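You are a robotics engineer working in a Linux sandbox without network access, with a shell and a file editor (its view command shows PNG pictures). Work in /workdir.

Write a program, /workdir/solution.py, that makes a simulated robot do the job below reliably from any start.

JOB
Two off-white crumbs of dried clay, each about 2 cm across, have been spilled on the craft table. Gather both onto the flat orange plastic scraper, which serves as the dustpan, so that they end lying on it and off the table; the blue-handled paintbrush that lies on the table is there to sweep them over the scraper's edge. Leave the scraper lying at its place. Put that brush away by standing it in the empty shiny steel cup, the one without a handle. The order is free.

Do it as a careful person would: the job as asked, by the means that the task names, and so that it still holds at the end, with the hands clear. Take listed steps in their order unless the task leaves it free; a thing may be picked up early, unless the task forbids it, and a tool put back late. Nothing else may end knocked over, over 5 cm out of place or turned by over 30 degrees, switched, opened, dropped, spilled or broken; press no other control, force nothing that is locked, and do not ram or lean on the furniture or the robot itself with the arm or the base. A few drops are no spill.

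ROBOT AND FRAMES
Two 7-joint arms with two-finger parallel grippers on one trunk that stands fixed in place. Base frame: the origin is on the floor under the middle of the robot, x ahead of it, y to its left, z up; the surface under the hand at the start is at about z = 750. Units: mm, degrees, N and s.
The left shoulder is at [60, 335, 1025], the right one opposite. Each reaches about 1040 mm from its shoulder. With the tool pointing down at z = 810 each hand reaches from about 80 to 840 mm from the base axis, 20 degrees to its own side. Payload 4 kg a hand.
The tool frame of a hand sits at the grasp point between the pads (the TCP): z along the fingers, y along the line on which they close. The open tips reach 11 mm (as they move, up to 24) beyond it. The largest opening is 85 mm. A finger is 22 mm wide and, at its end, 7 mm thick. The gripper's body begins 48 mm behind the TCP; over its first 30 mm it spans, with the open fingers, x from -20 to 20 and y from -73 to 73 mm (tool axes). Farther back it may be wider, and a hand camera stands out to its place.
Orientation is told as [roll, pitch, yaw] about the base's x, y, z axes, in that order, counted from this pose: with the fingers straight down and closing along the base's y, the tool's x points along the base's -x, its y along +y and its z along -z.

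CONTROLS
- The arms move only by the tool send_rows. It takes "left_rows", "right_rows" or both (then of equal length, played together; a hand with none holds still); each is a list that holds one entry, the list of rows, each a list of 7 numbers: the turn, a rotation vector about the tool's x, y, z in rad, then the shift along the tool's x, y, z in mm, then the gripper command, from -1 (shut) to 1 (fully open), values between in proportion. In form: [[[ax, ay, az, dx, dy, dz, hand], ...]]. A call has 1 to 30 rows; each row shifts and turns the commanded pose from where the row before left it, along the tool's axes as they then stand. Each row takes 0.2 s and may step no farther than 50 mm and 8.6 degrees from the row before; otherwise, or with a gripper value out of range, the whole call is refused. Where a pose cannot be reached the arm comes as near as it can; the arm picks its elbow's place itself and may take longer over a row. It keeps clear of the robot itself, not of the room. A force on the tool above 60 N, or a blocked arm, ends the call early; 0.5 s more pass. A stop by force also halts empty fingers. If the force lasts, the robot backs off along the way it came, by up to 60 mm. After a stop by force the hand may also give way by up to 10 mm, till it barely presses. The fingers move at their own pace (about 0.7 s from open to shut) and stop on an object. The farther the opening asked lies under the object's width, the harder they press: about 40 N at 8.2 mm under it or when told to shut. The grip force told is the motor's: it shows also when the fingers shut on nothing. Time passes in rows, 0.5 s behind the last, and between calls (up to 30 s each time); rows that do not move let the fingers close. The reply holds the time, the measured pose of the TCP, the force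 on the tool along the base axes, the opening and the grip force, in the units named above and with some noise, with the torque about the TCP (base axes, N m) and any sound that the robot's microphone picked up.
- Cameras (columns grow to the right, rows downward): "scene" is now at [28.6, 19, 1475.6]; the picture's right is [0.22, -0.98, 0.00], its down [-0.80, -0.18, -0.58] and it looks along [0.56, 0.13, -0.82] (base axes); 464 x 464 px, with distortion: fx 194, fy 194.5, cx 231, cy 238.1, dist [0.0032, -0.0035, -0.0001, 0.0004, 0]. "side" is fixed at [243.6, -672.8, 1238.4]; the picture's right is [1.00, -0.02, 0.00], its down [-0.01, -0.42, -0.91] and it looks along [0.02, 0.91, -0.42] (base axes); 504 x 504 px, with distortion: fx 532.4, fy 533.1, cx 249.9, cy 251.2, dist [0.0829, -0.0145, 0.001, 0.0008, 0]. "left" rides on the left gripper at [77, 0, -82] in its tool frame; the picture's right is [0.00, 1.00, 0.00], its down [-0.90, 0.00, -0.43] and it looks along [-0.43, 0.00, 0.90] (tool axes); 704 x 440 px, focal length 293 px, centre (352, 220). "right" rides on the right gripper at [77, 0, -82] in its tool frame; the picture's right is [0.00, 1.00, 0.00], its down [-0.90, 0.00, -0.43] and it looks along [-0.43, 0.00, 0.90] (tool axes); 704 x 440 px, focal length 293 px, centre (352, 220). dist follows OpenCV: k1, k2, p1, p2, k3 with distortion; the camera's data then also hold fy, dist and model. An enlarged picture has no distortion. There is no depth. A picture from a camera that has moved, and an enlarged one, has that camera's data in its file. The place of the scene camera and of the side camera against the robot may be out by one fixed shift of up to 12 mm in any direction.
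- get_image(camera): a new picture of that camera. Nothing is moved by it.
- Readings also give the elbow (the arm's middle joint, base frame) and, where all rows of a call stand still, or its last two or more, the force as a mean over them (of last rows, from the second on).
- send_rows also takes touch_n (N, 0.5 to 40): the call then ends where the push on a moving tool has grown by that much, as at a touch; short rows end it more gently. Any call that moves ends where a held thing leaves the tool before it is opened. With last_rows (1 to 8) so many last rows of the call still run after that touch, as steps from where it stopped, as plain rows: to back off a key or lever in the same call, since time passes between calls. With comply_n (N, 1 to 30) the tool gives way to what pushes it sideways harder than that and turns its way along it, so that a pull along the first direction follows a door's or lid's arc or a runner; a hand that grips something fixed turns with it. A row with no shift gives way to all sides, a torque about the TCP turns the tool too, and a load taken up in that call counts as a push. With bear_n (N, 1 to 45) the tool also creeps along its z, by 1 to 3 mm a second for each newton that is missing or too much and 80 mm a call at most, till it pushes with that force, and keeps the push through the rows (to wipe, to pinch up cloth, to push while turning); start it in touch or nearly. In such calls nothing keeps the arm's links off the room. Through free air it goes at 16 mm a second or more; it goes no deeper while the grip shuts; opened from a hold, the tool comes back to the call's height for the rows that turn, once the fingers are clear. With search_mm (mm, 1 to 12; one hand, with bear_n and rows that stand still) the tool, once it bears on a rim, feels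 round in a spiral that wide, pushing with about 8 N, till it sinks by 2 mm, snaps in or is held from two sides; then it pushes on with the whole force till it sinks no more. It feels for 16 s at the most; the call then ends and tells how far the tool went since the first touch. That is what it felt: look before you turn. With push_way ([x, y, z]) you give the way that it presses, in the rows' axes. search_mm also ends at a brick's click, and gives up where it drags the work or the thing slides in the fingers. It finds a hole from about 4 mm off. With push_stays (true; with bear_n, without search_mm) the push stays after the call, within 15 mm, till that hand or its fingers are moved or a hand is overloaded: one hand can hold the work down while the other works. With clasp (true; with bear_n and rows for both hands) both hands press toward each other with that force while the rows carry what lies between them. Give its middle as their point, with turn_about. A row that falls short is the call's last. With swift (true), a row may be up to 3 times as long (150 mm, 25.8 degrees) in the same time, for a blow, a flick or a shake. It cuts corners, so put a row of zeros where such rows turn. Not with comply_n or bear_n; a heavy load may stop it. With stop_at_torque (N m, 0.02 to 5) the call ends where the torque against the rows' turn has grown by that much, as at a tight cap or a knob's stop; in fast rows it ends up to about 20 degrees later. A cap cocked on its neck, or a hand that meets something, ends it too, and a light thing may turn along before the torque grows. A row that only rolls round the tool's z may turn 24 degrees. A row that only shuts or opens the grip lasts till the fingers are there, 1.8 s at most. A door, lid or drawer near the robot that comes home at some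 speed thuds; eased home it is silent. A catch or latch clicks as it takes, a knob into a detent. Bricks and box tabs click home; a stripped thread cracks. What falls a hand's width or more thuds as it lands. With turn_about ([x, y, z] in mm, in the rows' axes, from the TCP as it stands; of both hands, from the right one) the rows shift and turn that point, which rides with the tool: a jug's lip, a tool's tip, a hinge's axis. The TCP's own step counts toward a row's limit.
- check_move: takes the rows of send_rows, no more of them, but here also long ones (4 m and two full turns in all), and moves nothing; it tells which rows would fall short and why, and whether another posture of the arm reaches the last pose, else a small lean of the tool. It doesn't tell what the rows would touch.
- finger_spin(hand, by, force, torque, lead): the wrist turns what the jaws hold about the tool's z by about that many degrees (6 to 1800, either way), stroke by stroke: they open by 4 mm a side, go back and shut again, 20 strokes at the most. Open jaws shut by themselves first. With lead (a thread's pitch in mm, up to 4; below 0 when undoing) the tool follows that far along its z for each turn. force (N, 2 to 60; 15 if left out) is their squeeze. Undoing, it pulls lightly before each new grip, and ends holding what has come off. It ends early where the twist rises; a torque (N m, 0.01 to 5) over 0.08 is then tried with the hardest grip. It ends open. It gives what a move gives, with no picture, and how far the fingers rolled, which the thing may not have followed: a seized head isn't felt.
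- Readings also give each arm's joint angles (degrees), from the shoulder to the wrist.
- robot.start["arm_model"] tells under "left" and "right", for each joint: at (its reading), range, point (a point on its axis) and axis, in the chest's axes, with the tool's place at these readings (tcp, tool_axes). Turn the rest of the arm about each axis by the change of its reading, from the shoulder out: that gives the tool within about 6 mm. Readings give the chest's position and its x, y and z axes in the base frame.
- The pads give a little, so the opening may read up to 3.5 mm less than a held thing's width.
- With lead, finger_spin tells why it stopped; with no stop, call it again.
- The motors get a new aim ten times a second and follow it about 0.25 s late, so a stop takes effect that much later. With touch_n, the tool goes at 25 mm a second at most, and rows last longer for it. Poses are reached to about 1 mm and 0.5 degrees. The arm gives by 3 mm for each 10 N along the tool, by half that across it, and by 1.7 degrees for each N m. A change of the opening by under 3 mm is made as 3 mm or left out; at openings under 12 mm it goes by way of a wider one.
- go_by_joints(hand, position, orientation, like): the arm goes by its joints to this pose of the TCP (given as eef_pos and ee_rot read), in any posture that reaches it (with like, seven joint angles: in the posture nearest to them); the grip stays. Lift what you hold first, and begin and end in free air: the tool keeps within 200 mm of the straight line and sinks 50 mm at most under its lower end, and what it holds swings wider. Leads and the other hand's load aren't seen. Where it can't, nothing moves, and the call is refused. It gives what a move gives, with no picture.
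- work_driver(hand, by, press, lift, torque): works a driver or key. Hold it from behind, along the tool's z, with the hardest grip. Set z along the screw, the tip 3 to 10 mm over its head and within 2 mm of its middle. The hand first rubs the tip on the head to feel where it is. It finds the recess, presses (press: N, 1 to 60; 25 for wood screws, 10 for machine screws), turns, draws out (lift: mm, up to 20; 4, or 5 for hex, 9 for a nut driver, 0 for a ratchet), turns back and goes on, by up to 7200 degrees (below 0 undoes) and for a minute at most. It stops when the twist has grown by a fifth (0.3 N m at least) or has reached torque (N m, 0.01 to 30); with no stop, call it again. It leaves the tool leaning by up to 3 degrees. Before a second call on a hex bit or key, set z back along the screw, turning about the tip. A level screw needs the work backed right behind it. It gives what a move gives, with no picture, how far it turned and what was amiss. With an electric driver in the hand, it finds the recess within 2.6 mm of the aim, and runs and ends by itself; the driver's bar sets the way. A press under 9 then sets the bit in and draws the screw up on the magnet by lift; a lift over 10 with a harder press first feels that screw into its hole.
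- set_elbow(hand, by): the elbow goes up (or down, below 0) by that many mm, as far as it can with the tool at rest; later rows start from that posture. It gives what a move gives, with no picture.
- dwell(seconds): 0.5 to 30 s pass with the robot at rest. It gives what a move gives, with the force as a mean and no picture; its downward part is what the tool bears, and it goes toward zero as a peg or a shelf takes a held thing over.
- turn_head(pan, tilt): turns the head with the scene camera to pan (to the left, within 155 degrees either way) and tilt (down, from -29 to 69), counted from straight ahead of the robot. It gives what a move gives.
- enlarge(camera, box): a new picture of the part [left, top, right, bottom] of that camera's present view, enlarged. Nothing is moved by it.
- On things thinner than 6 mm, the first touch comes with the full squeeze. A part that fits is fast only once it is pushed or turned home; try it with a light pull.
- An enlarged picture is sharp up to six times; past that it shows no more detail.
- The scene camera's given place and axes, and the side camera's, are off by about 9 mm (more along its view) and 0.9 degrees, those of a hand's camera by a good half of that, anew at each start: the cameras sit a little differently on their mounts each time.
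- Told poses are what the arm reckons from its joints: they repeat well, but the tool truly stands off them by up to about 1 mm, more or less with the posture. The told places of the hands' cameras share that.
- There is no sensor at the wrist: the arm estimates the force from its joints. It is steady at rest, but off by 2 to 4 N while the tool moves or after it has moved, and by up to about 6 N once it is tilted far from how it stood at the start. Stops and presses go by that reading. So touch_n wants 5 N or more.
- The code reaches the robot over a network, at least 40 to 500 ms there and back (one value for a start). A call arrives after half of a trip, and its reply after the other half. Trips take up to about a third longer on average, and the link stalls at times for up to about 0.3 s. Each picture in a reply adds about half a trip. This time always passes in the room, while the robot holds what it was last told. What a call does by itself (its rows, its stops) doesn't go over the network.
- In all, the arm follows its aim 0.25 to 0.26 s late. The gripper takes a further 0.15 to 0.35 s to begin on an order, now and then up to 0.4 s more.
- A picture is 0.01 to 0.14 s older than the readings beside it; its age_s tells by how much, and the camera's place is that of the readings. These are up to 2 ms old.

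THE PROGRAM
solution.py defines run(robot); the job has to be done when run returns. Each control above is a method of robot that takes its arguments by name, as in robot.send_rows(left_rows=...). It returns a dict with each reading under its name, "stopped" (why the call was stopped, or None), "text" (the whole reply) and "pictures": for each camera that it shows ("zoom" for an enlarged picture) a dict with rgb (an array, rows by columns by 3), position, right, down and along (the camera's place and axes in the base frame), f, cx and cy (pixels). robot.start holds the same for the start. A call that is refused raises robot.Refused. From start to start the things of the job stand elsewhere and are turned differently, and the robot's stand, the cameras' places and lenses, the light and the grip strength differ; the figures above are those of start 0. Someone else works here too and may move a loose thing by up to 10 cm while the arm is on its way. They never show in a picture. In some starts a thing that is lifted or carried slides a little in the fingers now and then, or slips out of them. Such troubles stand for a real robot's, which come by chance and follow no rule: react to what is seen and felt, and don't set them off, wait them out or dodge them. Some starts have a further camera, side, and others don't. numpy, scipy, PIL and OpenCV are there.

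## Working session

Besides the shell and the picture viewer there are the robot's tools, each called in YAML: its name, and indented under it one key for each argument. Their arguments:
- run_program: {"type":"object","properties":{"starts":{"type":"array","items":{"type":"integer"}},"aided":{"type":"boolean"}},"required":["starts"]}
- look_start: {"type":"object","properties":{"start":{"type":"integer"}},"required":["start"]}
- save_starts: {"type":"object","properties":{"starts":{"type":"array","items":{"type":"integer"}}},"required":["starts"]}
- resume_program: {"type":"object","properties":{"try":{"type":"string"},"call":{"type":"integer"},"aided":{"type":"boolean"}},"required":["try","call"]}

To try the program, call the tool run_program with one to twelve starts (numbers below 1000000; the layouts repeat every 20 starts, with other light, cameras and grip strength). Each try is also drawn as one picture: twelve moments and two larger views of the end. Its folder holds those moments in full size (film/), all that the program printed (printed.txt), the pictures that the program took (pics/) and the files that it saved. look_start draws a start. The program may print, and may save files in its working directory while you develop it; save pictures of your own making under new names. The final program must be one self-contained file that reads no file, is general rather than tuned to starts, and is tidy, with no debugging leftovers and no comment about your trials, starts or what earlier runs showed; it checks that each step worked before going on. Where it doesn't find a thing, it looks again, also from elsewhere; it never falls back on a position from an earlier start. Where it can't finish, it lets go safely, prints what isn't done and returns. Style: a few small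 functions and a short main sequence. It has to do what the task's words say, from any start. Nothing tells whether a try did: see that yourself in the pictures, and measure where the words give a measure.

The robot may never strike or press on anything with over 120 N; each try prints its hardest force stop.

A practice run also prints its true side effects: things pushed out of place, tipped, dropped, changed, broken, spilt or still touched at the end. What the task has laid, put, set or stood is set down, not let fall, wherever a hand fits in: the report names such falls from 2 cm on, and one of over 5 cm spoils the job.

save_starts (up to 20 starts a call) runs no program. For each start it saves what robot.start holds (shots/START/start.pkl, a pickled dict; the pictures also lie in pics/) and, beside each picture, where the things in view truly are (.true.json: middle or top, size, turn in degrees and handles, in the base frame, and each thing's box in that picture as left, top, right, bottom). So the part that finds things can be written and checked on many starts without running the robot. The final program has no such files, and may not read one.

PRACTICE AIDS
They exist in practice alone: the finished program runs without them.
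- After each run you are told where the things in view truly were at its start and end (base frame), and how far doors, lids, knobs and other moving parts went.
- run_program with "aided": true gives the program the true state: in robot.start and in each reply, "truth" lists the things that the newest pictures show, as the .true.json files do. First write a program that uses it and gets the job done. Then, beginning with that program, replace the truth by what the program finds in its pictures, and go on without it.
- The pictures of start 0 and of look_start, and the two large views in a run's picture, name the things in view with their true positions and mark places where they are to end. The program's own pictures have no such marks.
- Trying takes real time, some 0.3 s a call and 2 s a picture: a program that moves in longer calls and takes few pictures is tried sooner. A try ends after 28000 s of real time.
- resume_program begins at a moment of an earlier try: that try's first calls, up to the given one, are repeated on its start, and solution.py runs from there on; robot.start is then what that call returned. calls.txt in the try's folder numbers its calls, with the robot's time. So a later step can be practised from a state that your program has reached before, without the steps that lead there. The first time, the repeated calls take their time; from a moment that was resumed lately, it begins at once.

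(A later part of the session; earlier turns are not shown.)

```bash
cd /workdir && wc -l dev/a_base.py dev/b_see.py dev/c_plan.py dev/d_steps.py dev/z_debug.py && cat dev/a_base.py && cat dev/b_see.py
```

```text
  133 dev/a_base.py
  248 dev/b_see.py
  312 dev/c_plan.py
  497 dev/d_steps.py
   73 dev/z_debug.py
 1263 total
"""Sweep two clay crumbs onto the scraper with the paintbrush, then stand the brush in the cup.

One hand sweeps with the side of the brush's head and looks through its own camera before and after
every stroke. The other hand pins the scraper while a crumb goes over its edge.
Lengths are in mm and angles in degrees; points are in the base frame unless said otherwise.
"""
from collections import namedtuple

import cv2
import numpy as np
from scipy.ndimage import grey_closing
from scipy.optimize import least_squares
from scipy.sparse.csgraph import dijkstra
from scipy.spatial.transform import Rotation

TABLE = 750.0
UP = np.array([0.0, 0.0, 1.0])

# The things of the job.
CUP_TOP, CUP_RADIUS = TABLE + 90, 41.0
BRUSH_LENGTH, HEAD_LENGTH, BRUSH_RADIUS = 175.0, 40.0, 4.0
CRUMB_TOP, CRUMB_RADIUS = TABLE + 15, 10.0
CLUTTER_TOP = TABLE + 125
# The scraper's half width at each depth behind its edge.
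SCRAPER = np.array([(0, 23.7), (4, 23.7), (13.5, 19.1), (26.5, 8.8), (40.5, 7.2), (74, 9.4),
                    (92.5, 7.6), (97, 0)])

# The robot. Balls are (x, y, z, radius) in tool axes; posts are (x, y, radius, top).
TOOL_DOWN = np.diag([-1.0, 1.0, -1.0])
UPPER_ARM, FOREARM, WRIST_BACK, ARM_RADIUS = 420.0, 314.0, 309.5, 70.0
HAND_BALLS = np.array([(0, 0, 11, 13), (0, 16, -10, 15), (0, -16, -10, 15), (0, 34, -32, 18),
                       (0, -34, -32, 18), (0, 48, -52, 20), (0, -48, -52, 20), (0, 0, -80, 42),
                       (0, 0, -130, 46), (0, 0, -185, 48), (0, 0, -245, 50), (0, 0, -305, 58),
                       (80, 0, -97, 26), (-50, 0, -100, 28), (70, 0, -165, 34)], float)
ROBOT_POSTS = [(60, 335, 60, 1100), (60, -335, 60, 1100), (0, 0, 55, 1500)]
# The points of an open finger that a hand's camera shows innermost and topmost.
FINGER_CORNERS = np.array([(-7.0, 42.6, 11.0), (9.3, 46.0, 10.0)])


class Trouble(Exception):
    """A step did not work out."""


class OutOfReach(Trouble):
    """A move was not made, since the arm cannot make it."""


# ---------------------------------------------------------------- geometry

def wrap(degrees):
    return (degrees + 180.0) % 360.0 - 180.0


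def bearing(vector):
    return np.degrees(np.arctan2(vector[..., 1], vector[..., 0]))


def way(degrees):
    angle = np.radians(degrees)
    return np.stack([np.cos(angle), np.sin(angle), np.zeros_like(angle)], axis=-1)


def at_height(points, z):
    return points + np.multiply.outer(z - points[..., 2], UP)


def gap(a, b):
    return np.linalg.norm(a[..., :2] - b[..., :2], axis=-1)


def off_line(points, start, end):
    """Distance, seen from above, from points to the line between start and end."""
    line, offset = (end - start)[..., :2], (points - start)[..., :2]
    part = np.clip((offset * line).sum(-1) / np.maximum((line * line).sum(-1), 1e-6), 0, 1)
    return np.linalg.norm(offset - part[..., None] * line, axis=-1)


def plane(xs, ys, z):
    return np.stack(np.broadcast_arrays(xs[:, None], ys[None, :], z), axis=-1)


def combinations(*choices):
    return [column.ravel() for column in np.meshgrid(*choices, indexing="ij")]


def turn(axis, degrees):
    return Rotation.from_rotvec(np.radians(degrees)[..., None] * axis).as_matrix()


def attitude(heading, tilt=0.0):
    """Tool axes with the camera's side toward heading and the fingers tilted that way."""
    return turn(UP, heading + 180.0) @ turn((0, 1, 0), tilt) @ TOOL_DOWN


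def placed(position, axes, points):
    """Base-frame places of points given in tool axes, for one pose or many."""
    return position[..., None, :] + points[:, :3] @ np.swapaxes(axes, -1, -2)


def apart(first, second):
    """The least gap between two sets of balls."""
    offsets = first[..., :, None, :3] - second[..., None, :, :3]
    gaps = np.linalg.norm(offsets, axis=-1) - first[..., :, None, 3] - second[..., None, :, 3]
    return gaps.min(axis=(-1, -2))


def fingertip(axes):
    """The point of the shut fingertips that meets a table first (tool axes)."""
    return np.array([10.0, 6.5, 0.0]) * np.tanh(-9 * axes[..., 2, :]) + 24.0 * UP


class Pose:
    """A place on the table with a heading; depth runs along the heading, side to its left."""

    def __init__(self, point, heading):
        self.point, self.heading = at_height(point, TABLE), float(heading)

    def at(self, depth, side=0.0, height=0.0):
        return (self.point + np.multiply.outer(depth, way(self.heading))
                + np.multiply.outer(side, way(self.heading + 90)) + height * UP)

    def local(self, points):
        offset = points - self.point
        return offset @ way(self.heading), offset @ way(self.heading + 90)


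def scraper_margin(scraper, points):
    """How far points lie inside the scraper's outline; below zero outside it."""
    depth, side = scraper.local(points)
    slant = np.where((depth > 4) & (depth < 27), 0.82, 1.0)
    inward = slant * (np.interp(depth, *SCRAPER.T) - np.abs(side))
    ends = np.minimum(depth, SCRAPER[-1, 0] - depth)
    return np.where((inward < 0) & (ends < 0), -np.hypot(inward, ends), np.minimum(inward, ends))


# ---------------------------------------------------------------- seeing

class View:
    """A picture with its camera's place, corrected by what is known of the camera's mount."""

    def __init__(self, picture, mount):
        self.image = np.log(picture["rgb"].astype(np.float32) + 10)
        self.axes = np.stack([picture[k] for k in ("right", "down", "along")], axis=1)
        self.position = picture["position"] + self.axes @ mount[:3]
        self.axes = self.axes @ turn(UP, mount[3])
        self.focal = picture["f"]
        self.centre = np.array([picture["cx"], picture["cy"]]) - 0.5

    def pixel(self, points):
        local = (points - self.position) @ self.axes
        return self.centre + self.focal * local[..., :2] / np.maximum(local[..., 2:], 1.0)

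    def point(self, pixels, z):
        slope = (np.asarray(pixels, float) - self.centre) / self.focal
        ray = slope @ self.axes[:, :2].T + self.axes[:, 2]
        return self.position + ray * (z - self.position[2]) / ray[..., 2:]

    def sees(self, points, margin=4):
        pixels = self.pixel(points)
        return ((pixels > margin) & (pixels < np.array(self.image.shape[1::-1]) - margin)).all(-1)

    def colours(self, points):
        """Log colours at an array of points."""
        pixels = self.pixel(points).reshape(-1, points.shape[-2], 2).astype(np.float32)
        found = cv2.remap(self.image, pixels, None, cv2.INTER_LINEAR, borderMode=cv2.BORDER_REPLICATE)
        return found.reshape(points.shape)

    def from_above(self, z, cell=1.0, reach=400.0):
        """A grid of points at one height under the camera, and its colours."""
        middle, half = self.point(self.centre, z), min(reach, 0.95 * (self.position[2] - z))
        grid = plane(*(np.arange(v - half, v + half, cell) for v in middle[:2]), z)
        return grid, cv2.GaussianBlur(self.colours(grid), (0, 0), 0.8)


def peaks(grid, strength, least, size):
    """(strength, middle) of the strongest places in a map."""
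    found = []
    while strength.max() > least and len(found) < 6:
        peak = np.unravel_index(strength.argmax(), strength.shape)
        near = gap(grid, grid[peak]) < size
        weight = np.maximum(strength[near] - 0.7 * strength[peak], 0)
        found.append((float(strength[peak]), weight @ grid[near] / weight.sum()))
        strength[near] = 0
    return found


def dome_likeness(shade, radius):
    """How well the shade round each cell falls off like that of a dome, against what is left over."""
    x, y = np.mgrid[-12:13, -12:13]
    inside = (np.hypot(x, y) <= radius).astype(float)
    shapes = inside * [inside, x, y, -np.hypot(x, y) ** 2.5]
    basis = np.linalg.qr(shapes.reshape(4, -1).T)[0].T.reshape(shapes.shape)
    parts = [cv2.filter2D(shade, -1, kernel) for kernel in basis]
    rest = cv2.filter2D(shade ** 2, -1, inside) - sum(part ** 2 for part in parts)
    return parts[3] * np.sign(basis[3, 12, 12]) / np.sqrt(np.abs(rest) + inside.sum() * 0.015 ** 2)


def see_crumbs(view, allowed, least):
    """Crumbs are pale domes."""
    grid, colours = view.from_above(TABLE + 7, reach=240)
    shade = colours[..., 1:].mean(axis=2)
    likeness = np.max([dome_likeness(shade - shade.mean(), r) for r in (8, 9.5, 11)], axis=0)
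    red, green, blue = cv2.split(cv2.GaussianBlur(colours, (0, 0), 2))
    pale = (red - blue < 0.5) & (green > np.median(green) - 0.5)
    return peaks(grid, likeness * (pale & view.sees(grid, 12) & allowed(grid)), least, 13)


def see_cups(view):
    """The steel cup is dark just inside its rim, nearly all the way round."""
    cell = 1.5
    grid, colours = view.from_above(CUP_TOP, cell)
    outside, inside = (np.stack([np.roll(colours[..., 0], np.rint(spoke * radius / cell).astype(int), (0, 1))
                                 for spoke in way(np.arange(0, 360, 22.5))[:, :2]])
                       for radius in (CUP_RADIUS + 3.5, CUP_RADIUS - 4.5))
    darker = cv2.GaussianBlur(np.sort(outside - inside, axis=0)[:8].mean(axis=0), (0, 0), 1.0)
    return peaks(grid, darker * view.sees(grid, 30), 0.05, CUP_RADIUS)


def see_brushes(view):
    """A lying brush: (strength, pose at the handle's end, heading toward the bristles)."""
    grid, colours = view.from_above(TABLE + BRUSH_RADIUS)
    blueness = colours[..., 2] - colours[..., 0]
    blue = (blueness - cv2.blur(blueness, (41, 41)) > 0.3) & (blueness > 0) & view.sees(grid)
    count, labels, stats, _ = cv2.connectedComponentsWithStats(
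        cv2.dilate(blue.astype(np.uint8), np.ones((5, 5))))
    found = []
    for label in range(1, count):
        points = grid[(labels == label) & blue] if stats[label, 4] > 600 else []
        if len(points) < 300:
            continue
        line = Pose(points.mean(axis=0), bearing(np.linalg.eigh(np.cov(points[:, :2].T))[1][:, 1]))
        along, across = line.local(points)
        if abs(np.ptp(along) - (BRUSH_LENGTH - HEAD_LENGTH)) > 16 or across.std() > 3.5:
            continue
        ends = [Pose(line.at(along.max()), line.heading), Pose(line.at(along.min()), line.heading + 180)]
        heads = [streak(view, end) for end in ends]
        end = ends[int(np.argmax(heads))]
        found.append((abs(heads[0] - heads[1]), Pose(end.at(HEAD_LENGTH - BRUSH_LENGTH), end.heading)))
    return found


def streak(view, line):
    """How much a line of the brush head's length stands out from the table beside it."""
    left, middle, right = view.colours(np.stack(
        [line.at(np.arange(4, HEAD_LENGTH - 3), side, BRUSH_RADIUS) for side in (8, 0, -8)]))
    return float(np.minimum(np.abs(middle - left), np.abs(middle - right)).max(axis=1).mean())


def see_scrapers(view):
    """The scraper: (strength, pose at the middle of its edge, heading toward the handle)."""
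    cell = 2.0
    grid, colours = view.from_above(TABLE + 2, cell)
    disc = cv2.getStructuringElement(cv2.MORPH_ELLIPSE, (17, 17))
    orange = cv2.morphologyEx(colours[..., 0] - colours[..., 1], cv2.MORPH_TOPHAT, disc)
    orange = np.clip(orange / 0.1, 0, 1) * view.sees(grid)
    patch = plane(*[np.arange(-30, 31) * cell] * 2, TABLE)
    guesses = []
    for heading in range(0, 360, 8):
        margin = scraper_margin(Pose(-48 * way(heading), heading), patch)
        inside, around = margin > 0, (margin < -2) & (margin > -10)
        match = cv2.filter2D(orange, -1, inside / inside.sum() - around / around.sum())
        peak = np.unravel_index(match.argmax(), match.shape)
        guesses.append((match[peak], Pose(grid[peak] - 48 * way(heading), heading)))
    strength, guess = max(guesses, key=lambda entry: entry[0])
    return [fit_scraper(view, guess)] if strength > 0.4 else []


def fit_scraper(view, guess):
    """Lays the scraper's outline on the picture's edges: (share of it that shows, pose)."""
    depths, across = np.arange(4.0, 96, 3), np.arange(-21.0, 22, 2)
    widths = np.interp(depths, *SCRAPER.T)
    outline = np.concatenate([depths + 1j * widths, depths - 1j * widths, 2 + 1j * across]) - 40
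    normals = np.concatenate([1j + 0 * depths, -1j + 0 * depths, -1 + 0 * across])
    pairs = np.stack([outline - 1.3 * normals, outline + 1.3 * normals])
    best = np.array([*guess.at(40)[:2], guess.heading])
    offsets = np.mgrid[-4:5, -4:5, -4:5].reshape(3, -1).T
    for step in (1.5, 0.35):
        trials = best + step * offsets
        spots = (pairs * np.exp(1j * np.radians(trials[:, 2, None, None]))
                 + (trials[:, 0] + 1j * trials[:, 1])[:, None, None])
        colours = view.colours(np.stack([spots.real, spots.imag, TABLE + 2 + 0 * spots.real], -1))
        contrast = (colours[:, 0] - colours[:, 1]) @ np.float32([1.0, -0.7, -0.3])
        scores = (contrast / (np.abs(contrast) + 0.15)).mean(axis=1)
        best = trials[scores.argmax()]
    shown = float(np.mean(contrast[scores.argmax()] > 0.03))
    return shown, Pose(Pose(best, best[2]).at(-40), best[2])


def steepest_drop(profile):
    drop = np.maximum(-np.diff(profile), 0) ** 2 + 1e-9
    near = np.flatnonzero(np.abs(np.arange(len(drop)) - drop.argmax()) <= 3)
    return 0.5 + np.average(near, weights=drop[near])


def camera_mount(pictures, position, axes):
    """The hand camera's shift and roll, from where the open fingertips stand in its pictures."""
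    light = np.max([p["rgb"].mean(axis=2) for p in pictures], axis=0)
    middle, seen = light.shape[1] // 2, []
    for side in (-1, 1):
        half = light[200:, middle + 30 * side::side]
        top = steepest_drop(half[:135, :160].min(axis=1))
        inner = steepest_drop(half[int(top) + 8:int(top) + 38, :160].min(axis=0))
        seen += [middle + side * (30 + inner), 200 + top]
    corners = position + np.concatenate([FINGER_CORNERS * (1, -1, 1), FINGER_CORNERS]) @ axes.T

    def misfit(mount):
        return View(pictures[-1], mount).pixel(corners)[[0, 1, 2, 3], [0, 1, 0, 1]] - seen

    mount = least_squares(misfit, np.zeros(4)).x
    return mount if np.abs(mount).max() < 25 and abs(mount[3]) < 3 else np.zeros(4)


def strongest(sightings):
    return max(sightings, key=lambda sighting: sighting[0])[1] if sightings else None


def pooled(sightings, radius):
    """Joins sightings of the same thing; gives (summed strength, middle), the strongest first."""
    things = []
    while sightings:
        groups = [[s for s in sightings if gap(s[1], point) < radius] for _, point in sightings]
        group = max(groups, key=lambda members: sum(s[0] for s in members))
        strengths = [s[0] for s in group]
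        things.append((sum(strengths), np.average([s[1] for s in group], axis=0, weights=strengths)))
        sightings = [s for s in sightings if not any(s is member for member in group)]
    return things


def behind_cup(view, cup, points):
    """Whether the cup covers points on the table in this view."""
    rim = view.point(view.pixel(at_height(cup, CUP_TOP)), TABLE)
    swell = (view.position[2] - TABLE) / (view.position[2] - CUP_TOP)
    return (gap(points, rim) < swell * CUP_RADIUS + 4) | (off_line(points, cup, rim) < CUP_RADIUS + 4)


class Table:
    """The clear part of the table: from its front edge to the other things that stand on it."""
    CELL = 2.0
    XS, YS = np.arange(140.0, 720, CELL), np.arange(-640.0, 640, CELL)

    def __init__(self, views, cup, brush, scraper):
        grid = plane(self.XS, self.YS, TABLE)
        known = ((off_line(grid, brush.point, brush.at(BRUSH_LENGTH)) < 16)
                 | (scraper_margin(scraper, grid) > -10) | (gap(grid, cup) < CUP_RADIUS + 14))
        nearest = np.argmin([np.abs(self.YS - view.position[1]) for view in views], axis=0)
        edges = np.zeros(known.shape, bool)
        for index, view in enumerate(views):
            colours = cv2.blur(view.colours(grid), (3, 1))
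            step = np.abs(np.roll(colours, 1, 0) - np.roll(colours, -1, 0)).max(axis=2)
            hidden = cv2.dilate(behind_cup(view, cup, grid).astype(np.uint8), np.ones((7, 7))) > 0
            edges |= (step > 0.12) & (nearest == index) & view.sees(grid) & ~known & ~hidden
        middle = views[0].position[0]
        share = edges[:, np.abs(self.YS) < 450].mean(axis=1) * (self.XS < middle)
        self.front = float(self.XS[np.flatnonzero(share > 0.6 * share.max())[-1]] - 2)
        far = np.where(edges & (grid[..., 0] > middle), grid[..., 0], self.XS[-1]).min(axis=0)
        clear = grid[..., 0] < grey_closing(far, 17) + 2
        clear[:, [0, -1]] = False
        self.distances = cv2.distanceTransform(clear.astype(np.uint8), cv2.DIST_L2, 5) * self.CELL

    def room(self, points):
        """Distance from points to the other things on the table."""
        cells = np.rint((points[..., :2] - (self.XS[0], self.YS[0])) / self.CELL).astype(int)
        cells = np.clip(cells, 0, np.array(self.distances.shape) - 1)
        return self.distances[cells[..., 0], cells[..., 1]]


def handle_start(view, position, axes):
    """How far behind its tip's due place the blue of a held brush begins; nan if it does not show."""
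    back = np.arange(15.0, GRIP.reach - 8, 0.25)
    crest = position + (GRIP.point(back) - (BRUSH_RADIUS - 1) * UP) @ axes.T
    red, _, blue = view.colours(crest + np.multiply.outer([-1.5, 0, 1.5], axes[:, 1])[:, None]).mean(axis=0).T
    handle = np.clip((blue - red) / 0.3, 0, 1) - 0.5
    start = np.cumsum(handle).argmin()
    return back[start] if 8 < start < len(back) - 12 else np.nan


def brush_in_cup(view, cup):
    """Whether the blue handle shows in the cup's mouth, seen from above."""
    grid, colours = view.from_above(CUP_TOP)
    blue = (colours[..., 2] - colours[..., 0] > 0.3) & (gap(grid, cup) < CUP_RADIUS + 10)
    return blue.sum() > 40
```

```bash
cd /workdir && cat dev/c_plan.py
```

```text
# ---------------------------------------------------------------- planning

SLOPE = 8.0         # of the brush while it sweeps
CONTACT = 18.0      # how far behind its tip the brush meets a crumb
SWEEP_HEIGHT = 7.5  # of the brush's axis there
TOUCH = 12.0        # from the brush's axis to the middle of a crumb that it pushes
LEAD = 8.0          # how far behind a crumb the brush is lowered
HOVER = 26.0        # how far it is raised between strokes
STROKE = 125.0      # the longest stroke
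AT_EDGE = -9.5      # depth of a crumb that lies against the scraper's edge
# From there the brush rises as it goes on (way, height), which rolls the crumb over the edge.
RISE = [(0.0, -2.0), (11.0, 3.0), (22.0, 5.5), (27.0, 5.5)]
LANDING = 17.0      # depth at which it comes to rest
DRIFT = 3.0         # how far it strays toward the brush's handle as it rolls
NECK = 41.0         # depth at which the first crumb is out of the second one's way
PIN_DEPTH = 83.0    # where the other hand presses on the scraper
SAFE_MARGIN = 4.5   # a crumb's middle lies at least so far inside the scraper's outline
LEAN = 20.0         # of the brush in the cup
SWAP_COST = 500.0   # of passing the brush to the other hand, in mm of sweeping

Stroke = namedtuple("Stroke", "arm crumb goal side roll")
Entry = namedtuple("Entry", "cost stroke pinner position axes")


class Grip:
    """How the brush lies between the fingers: how far its tip stands out, and at what angle."""

    def __init__(self, reach, angle):
        axes = attitude(0.0, angle)
        self.reach, self.angle = reach, angle
        self.pinch = fingertip(axes) + (BRUSH_RADIUS - 1) * axes[2]
        points = self.point(np.array([3.0, 11, 20, 30, 42, 85, 102, 120, 137, 154, 171]))
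        self.balls = np.vstack([HAND_BALLS, np.insert(points, 3, BRUSH_RADIUS, axis=1)])

    def point(self, back):
        """Points on the brush's axis, so far behind its tip (tool axes)."""
        return self.pinch + np.multiply.outer(self.reach - back, way(self.angle)[[0, 2, 1]])

    def pose(self, points, back, heading, slope=0.0, roll=0.0):
        """The tool pose that brings a point of the brush to points, its tip sloping down that way."""
        level = attitude(heading, self.angle - slope)
        axes = turn(level @ (self.point(0) - self.point(1)), roll) @ level
        return points - axes @ self.point(back), axes

    def lying(self, tips, heading):
        """The tool pose for a brush that lies on the table."""
        return self.pose(at_height(tips, TABLE + BRUSH_RADIUS), 0.0, heading)


GRIP = Grip(63.0, 0.0)


def squeeze(clearance, wanted=8.0):
    """The cost of passing so close to something; endless where it would be touched."""
    return np.where(clearance < 0, np.inf, 3 * np.maximum(wanted - clearance, 0) ** 2)


class Scene:
    """What is known of the table and of the things on it."""

    def __init__(self, table, cup, scraper, brush, crumbs):
        self.table, self.cup, self.scraper, self.brush, self.crumbs = table, cup, scraper, brush, crumbs

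    def margins(self):
        return scraper_margin(self.scraper, np.array(self.crumbs))

    def open_table(self, view, points):
        """Whether points lie on the clear part of the table, and in sight."""
        return ((points[..., 0] > self.table.front + 2) & (self.table.room(points) > 6)
                & (np.abs(points[..., 1]) < 465) & ~behind_cup(view, self.cup, points))

    def clearance(self, starts, ends, radii, crumbs):
        """The least gap between balls on level ways and all that stands on the table."""
        posts = [(*self.cup[:2], CUP_RADIUS + 3, CUP_TOP + 3), *ROBOT_POSTS]
        posts += [(*crumb[:2], CRUMB_RADIUS, CRUMB_TOP - 3) for crumb in crumbs]
        room = np.min([self.table.room(p) for p in (starts, (starts + ends) / 2, ends)], axis=0)
        gaps = np.maximum(room, starts[..., 2] - CLUTTER_TOP)
        for x, y, radius, top in posts:
            beside = off_line(np.array([x, y, 0.0]), starts, ends) - radius
            gaps = np.minimum(gaps, np.maximum(beside, starts[..., 2] - top))
        return (gaps - radii).min(axis=-1)

    def move_cost(self, arm, first, last, axes, balls, crumbs):
        """The cost of a level move of the tool, by its reach and by what it comes near."""
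        starts, ends = placed(first, axes, balls), placed(last, axes, balls)
        strain = np.maximum(arm.strain(first, axes), arm.strain(last, axes))
        return strain + squeeze(self.clearance(starts, ends, balls[:, 3], crumbs))

    def stroke_poses(self, starts, goals, side, roll):
        """First and last position, and the axes, of the tool as it pushes crumbs to goals."""
        heading = bearing(goals - starts)
        first, last = starts - (TOUCH + LEAD) * way(heading), goals - TOUCH * way(heading)
        over = np.max([scraper_margin(self.scraper, p) for p in (first, last)], axis=0) > -12
        enters = (self.scraper.local(starts)[0] < 3) & (scraper_margin(self.scraper, goals) > 0)
        height = TABLE + SWEEP_HEIGHT + 1.5 * (over & ~enters)
        position, axes = GRIP.pose(at_height(first, height), CONTACT, heading + 90 * side, SLOPE, roll)
        return position, position + at_height(last - first, 0.0), axes

    def stroke_cost(self, arm, starts, goals, side, roll, others):
        first, last, axes = self.stroke_poses(starts, goals, side, roll)
        crumb = [at_height(p, TABLE + 7)[:, None] for p in (starts + 0.3 * (goals - starts), goals)]
        return (self.move_cost(arm, first, last, axes, GRIP.balls, others) + 2.0 * np.abs(roll)
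                + squeeze(self.clearance(*crumb, CRUMB_RADIUS - 5, others), 11.0))

    def best_strokes(self, arm, starts, goals, others):
        """For each push the cost of the best way to hold the brush, with its side and roll."""
        sides, rolls = combinations([1, -1], [0.0, 30.0, -30.0])
        costs = np.full((len(sides), len(starts)), np.inf)
        for index in np.argsort(np.abs(rolls), kind="stable"):
            open_ = costs.min(axis=0) > 2.0 * abs(rolls[index]) + 1
            if open_.any():
                costs[index, open_] = self.stroke_cost(
                    arm, starts[open_], goals[open_], sides[index], rolls[index], others)
        return costs.min(axis=0), sides[costs.argmin(axis=0)], rolls[costs.argmin(axis=0)]

    def drag_cost(self, starts, goals):
        """The cost of a crumb's way past the scraper and along the table's front edge."""
        points = starts + np.linspace(0, 1, 9)[1:, None, None] * (goals - starts)
        cost = 0.0
        for room, wanted in ((lambda p: -scraper_margin(self.scraper, p), 16.0),
                             (lambda p: p[..., 0] - self.table.front, 19.0)):
            needed = np.minimum(room(starts) + 0.25 * gap(points, starts), np.clip(room(goals), 15, wanted))
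            cost = cost + squeeze((room(points) - needed).min(axis=0) + 1, 10.0) / 3
        return cost

    def entry_goals(self, starts, sides):
        """Where strokes over the edge aim from these places, and whether they are in line with it."""
        depth, side = self.scraper.local(starts)
        slant = np.clip((sides * DRIFT - side) / np.maximum(3 - depth, 1), -0.25, 0.25)
        miss = np.abs(side + slant * (3 - depth) - sides * DRIFT)
        goals = self.scraper.at(LANDING + 0 * depth, side + slant * (LANDING - depth))
        return goals, (miss < 3.5) & (depth > -55) & (depth < 3)

    def pin_poses(self, pinner):
        """Costs, positions and axes of the ways for a hand to press on the scraper's handle."""
        headings, leans, toward = combinations(np.arange(0.0, 360, 30), [12.0, 25.0, 38.0],
                                               self.scraper.heading + np.arange(-90.0, 91, 30))
        axes = turn(way(toward + 90), leans) @ attitude(headings)
        positions = self.scraper.at(PIN_DEPTH, 0, 2) - np.einsum("nij,nj->ni", axes, fingertip(axes))
        costs = self.move_cost(pinner, positions, positions, axes, HAND_BALLS, self.crumbs) + leans
        costs += pinner.strain(at_height(positions, TABLE + 150), axes)
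        return [values[np.isfinite(costs)] for values in (costs, positions, axes)]

    def plan_entry(self, arm, pinner, others, crumb=None):
        """The best way over the edge for a crumb where it lies, or else from the best place."""
        sides, rolls, depths = combinations([1, -1], [0.0, 18.0, -18.0, 35.0, -35.0], [-22.0, -15.0])
        starts = self.scraper.at(depths, sides * DRIFT) if crumb is None else crumb + 0 * way(depths)
        goals, in_line = self.entry_goals(starts, sides)
        costs = self.stroke_cost(arm, starts, goals, sides, rolls, others) + 8 * (22 + depths)
        costs[~in_line] = np.inf
        first, last, axes = self.stroke_poses(starts, goals, sides, rolls)
        pin_costs, pins, pin_axes = self.pin_poses(pinner)
        pinning, *coming = (pinner.body(pins + up * UP, pin_axes, HAND_BALLS) for up in (0, 60, 120))
        best = Entry(np.inf, Stroke(arm, self.scraper.at(-22), None, None, None), None, None, None)
        for i in np.argsort(costs):
            if not costs[i] < best.cost or not len(pins):
                break
            done, lifted, waiting = (arm.body(p, axes[i], GRIP.balls)
                                     for p in (last[i], last[i] + HOVER * UP, first[i] + HOVER * UP))
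            gaps = [apart(pinning, done), apart(pinning, lifted), *(apart(c, waiting) for c in coming)]
            totals = costs[i] + pin_costs + squeeze(np.min(gaps, axis=0) - 6, 30.0) / 10
            j = totals.argmin()
            if totals[j] < best.cost:
                stroke = Stroke(arm, starts[i], goals[i], sides[i], rolls[i])
                best = Entry(totals[j], stroke, pinner, pins[j], pin_axes[j])
        return best

    def waypoints(self, crumb):
        """Clear places between a crumb and the scraper's edge."""
        grid = plane(np.arange(self.table.front + 24, 700, 36.0), np.arange(-468.0, 469, 36.0), TABLE)
        grid, edge = grid.reshape(-1, 3), self.scraper.point
        beside = self.scraper.at(*combinations([-26.0, -44.0], [-48.0, 48.0]))
        grid = np.vstack([beside, grid[gap(grid, crumb) + gap(grid, edge) < gap(crumb, edge) + 190]])
        return grid[(self.table.room(grid) > 18) & (scraper_margin(self.scraper, grid) < -18)
                    & (grid[:, 0] > self.table.front + 18)]

    def plan_way(self, holder, crumb, entries, others):
        """The first stroke of the cheapest way to where one of the two arms' entries starts."""
        nodes = np.vstack([at_height(crumb, TABLE), *[e.stroke.crumb for e in entries], self.waypoints(crumb)])
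        arms, count, lengths = [e.stroke.arm for e in entries], len(nodes), gap(nodes[:, None], nodes)
        tails, heads = np.nonzero((lengths < STROKE) & (lengths > 3) & (np.arange(count) > 0))
        base = 50 + lengths[tails, heads] + self.drag_cost(nodes[tails], nodes[heads])
        tails, heads, base = (values[np.isfinite(base)] for values in (tails, heads, base))
        strokes = [self.best_strokes(arm, nodes[tails], nodes[heads], others) for arm in arms]
        graph = SWAP_COST * np.roll(np.eye(2 * count), count, axis=0)
        for layer, (costs, _, _) in enumerate(strokes):
            graph[layer * count + tails, layer * count + heads] = np.nan_to_num(base + costs, posinf=0)
        sources = [layer * count for layer, arm in enumerate(arms) if holder in (arm, None)]
        distances, before, _ = dijkstra(graph, indices=sources, return_predecessors=True, min_only=True)
        ends = [1, count + 2]
        totals = distances[ends] + [entry.cost for entry in entries]
        if not np.isfinite(totals.min()):
            raise Trouble("there is no clear way from a crumb to the scraper")
        node = ends[totals.argmin()]
        while before[node] % count:
            node = before[node]
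        layer, head = divmod(node, count)
        index = np.flatnonzero((tails == 0) & (heads == head))[0]
        return Stroke(arms[layer], crumb, nodes[head], strokes[layer][1][index], strokes[layer][2][index])

    def lies_well(self, crumb, make_room):
        """Whether a crumb is safely on the scraper, and far enough in if another has to follow."""
        if make_room and self.scraper.local(crumb)[0] < NECK - 6:
            return False
        return scraper_margin(self.scraper, crumb) > SAFE_MARGIN - make_room

    def plan_nudge(self, arms, holder, crumb, make_room, others):
        """The best short stroke that takes a crumb on the scraper to where it lies well."""
        depths, sides = combinations(np.arange(9.0, 62, 2), [-8.0, -4.0, 0.0, 4.0, 8.0])
        goals = self.scraper.at(depths, sides)
        starts = np.broadcast_to(at_height(crumb, TABLE), goals.shape)
        passed = starts + np.linspace(0.3, 1, 5)[:, None, None] * (goals - starts)
        base = 4 * np.abs(depths - NECK) + 150 * (depths < NECK) if make_room else 2 * gap(starts, goals)
        base += 3 * squeeze(scraper_margin(self.scraper, goals) - 6.5, 4.0)
        base += squeeze(scraper_margin(self.scraper, passed).min(axis=0) + 3, 11.0)
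        base[gap(starts, goals) < 3] = np.inf
        options = []
        for arm in arms:
            costs, sides, rolls = self.best_strokes(arm, starts, goals, others)
            costs += base + SWAP_COST * (holder not in (arm, None))
            i = costs.argmin()
            options.append((costs[i], Stroke(arm, crumb, goals[i], sides[i], rolls[i])))
        cost, stroke = min(options, key=lambda option: option[0])
        if not np.isfinite(cost):
            raise Trouble("the brush cannot get at a crumb on the scraper")
        return stroke

    def plan(self, arms, holder):
        """The next stroke or entry; None once both crumbs lie well on the scraper."""
        depths = self.scraper.local(np.array(self.crumbs))[0]
        aboard = (self.margins() > -1) & (depths > 3)
        for index in np.argsort(gap(np.array(self.crumbs), self.scraper.at(-22)) - 1000 * aboard):
            crumb, others = self.crumbs[index], [self.crumbs[1 - index]]
            if not aboard[index]:
                entries = [self.plan_entry(*pair, others) for pair in (arms, arms[::-1])]
                for pair in (arms[::-1], arms) if holder is arms[1] else (arms, arms[::-1]):
                    entry = self.plan_entry(*pair, others, crumb)
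                    if entry.cost < min(e.cost for e in entries) + SWAP_COST / 2:
                        return entry
                return self.plan_way(holder, crumb, entries, others)
            if not self.lies_well(crumb, not aboard[1 - index]):
                return self.plan_nudge(arms, holder, crumb, not aboard[1 - index], others)
        return None

    def pick_cost(self, arm, grip, tips, headings):
        """The cost of taking up, or laying down, a brush whose tip lies there."""
        position, axes = grip.lying(tips, headings)
        return (self.move_cost(arm, position, position, axes, HAND_BALLS + (0, 0, 0, 3), self.crumbs)
                + arm.strain(at_height(position, TABLE + 150), axes)
                + 500 * (scraper_margin(self.scraper, position) > -20))

    def plan_pick(self, arm):
        """Which hand takes the brush, and how: that one in the working grip, if it can."""
        tip, heading = self.brush.at(BRUSH_LENGTH), self.brush.heading
        if self.pick_cost(arm, GRIP, tip, heading) < 400:
            return arm, GRIP
        options = [(hand, Grip(reach, angle)) for hand in (arm, arm.partner)
                   for reach in (63.0, 87.0, 115.0, 140.0) for angle in (0.0, 20.0, -20.0)]
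        costs = [self.pick_cost(hand, grip, tip, heading) + abs(grip.reach - 87) + 3 * abs(grip.angle)
                 for hand, grip in options]
        if not np.isfinite(min(costs)):
            raise Trouble("no hand can take the brush where it lies")
        return options[int(np.argmin(costs))]

    def plan_rest(self, giver, grip, taker):
        """A clear place where one hand can lay the brush down and one can take it up anew."""
        xs, ys, headings = combinations(np.arange(self.table.front + 50, 650, 30.0),
                                        np.arange(-330.0, 331, 30.0), np.arange(0.0, 360, 30))
        middles = np.column_stack([xs, ys, np.full(len(xs), TABLE + BRUSH_RADIUS)])
        line = middles[:, None] + np.linspace(-0.5, 0.5, 12)[:, None] * BRUSH_LENGTH * way(headings)[:, None]
        room = np.min([self.clearance(line, line, BRUSH_RADIUS, self.crumbs),
                       -scraper_margin(self.scraper, line).max(axis=1),
                       line[..., 0].min(axis=1) - self.table.front - 15], axis=0)
        costs = (squeeze(room - 18, 40.0) / 10 + gap(middles, giver.position)
                 + 0.5 * np.abs(wrap(headings - bearing(giver.axes[:, 0])))
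                 + self.pick_cost(giver, grip, line[:, -1], headings)
                 + 3 * self.pick_cost(taker, GRIP, line[:, -1], headings))
        best = costs.argmin()
        if not np.isfinite(costs[best]):
            raise Trouble("there is no clear place to lay the brush down")
        return Pose(line[best, 0], headings[best])

    def plan_stand(self, arm):
        """The cost and the tool pose of standing the brush in the cup, leaning on its rim."""
        headings = np.arange(0.0, 360, 15)
        feet = at_height(self.cup, TABLE + 4) + 2.0 * way(headings)
        positions, axes = GRIP.pose(feet, BRUSH_LENGTH, headings, LEAN - 90)
        drawn = positions - 50 * axes[..., 2]
        costs = (self.move_cost(arm, positions, at_height(drawn, positions[:, 2]), axes, HAND_BALLS[1:], [])
                 + arm.strain(drawn + 110 * UP, axes) + arm.strain(positions + 110 * UP, axes)
                 + 2 * np.abs(arm.twist(positions, axes)))
        best = costs.argmin()
        return costs[best], positions[best], axes[best]


def read_scene(views, table, brush_lies):
    """The scene that a set of views from above shows."""
    cups = pooled([cup for view in views for cup in see_cups(view)], 14)
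    scrapers = [found for view in views for found in see_scrapers(view) if found[0] > 0.72]
    brushes = [found for view in views for found in see_brushes(view)]
    if not cups or cups[0][0] < 0.7 or not scrapers or (brush_lies and not brushes):
        raise Trouble("the cup, the scraper or the brush is not to be seen")
    cup, scraper, brush = cups[0][1], strongest(scrapers), strongest(brushes)
    scene = Scene(table or Table(views, cup, brush, scraper), cup, scraper, brush, [])
    crumbs = pooled([crumb for view in views
                     for crumb in see_crumbs(view, lambda grid: scene.open_table(view, grid), 1.4)], 9)
    if len(crumbs) < 2:
        raise Trouble("a crumb is not to be seen")
    scene.crumbs = [point for _, point in crumbs[:2]]
    return scene
```

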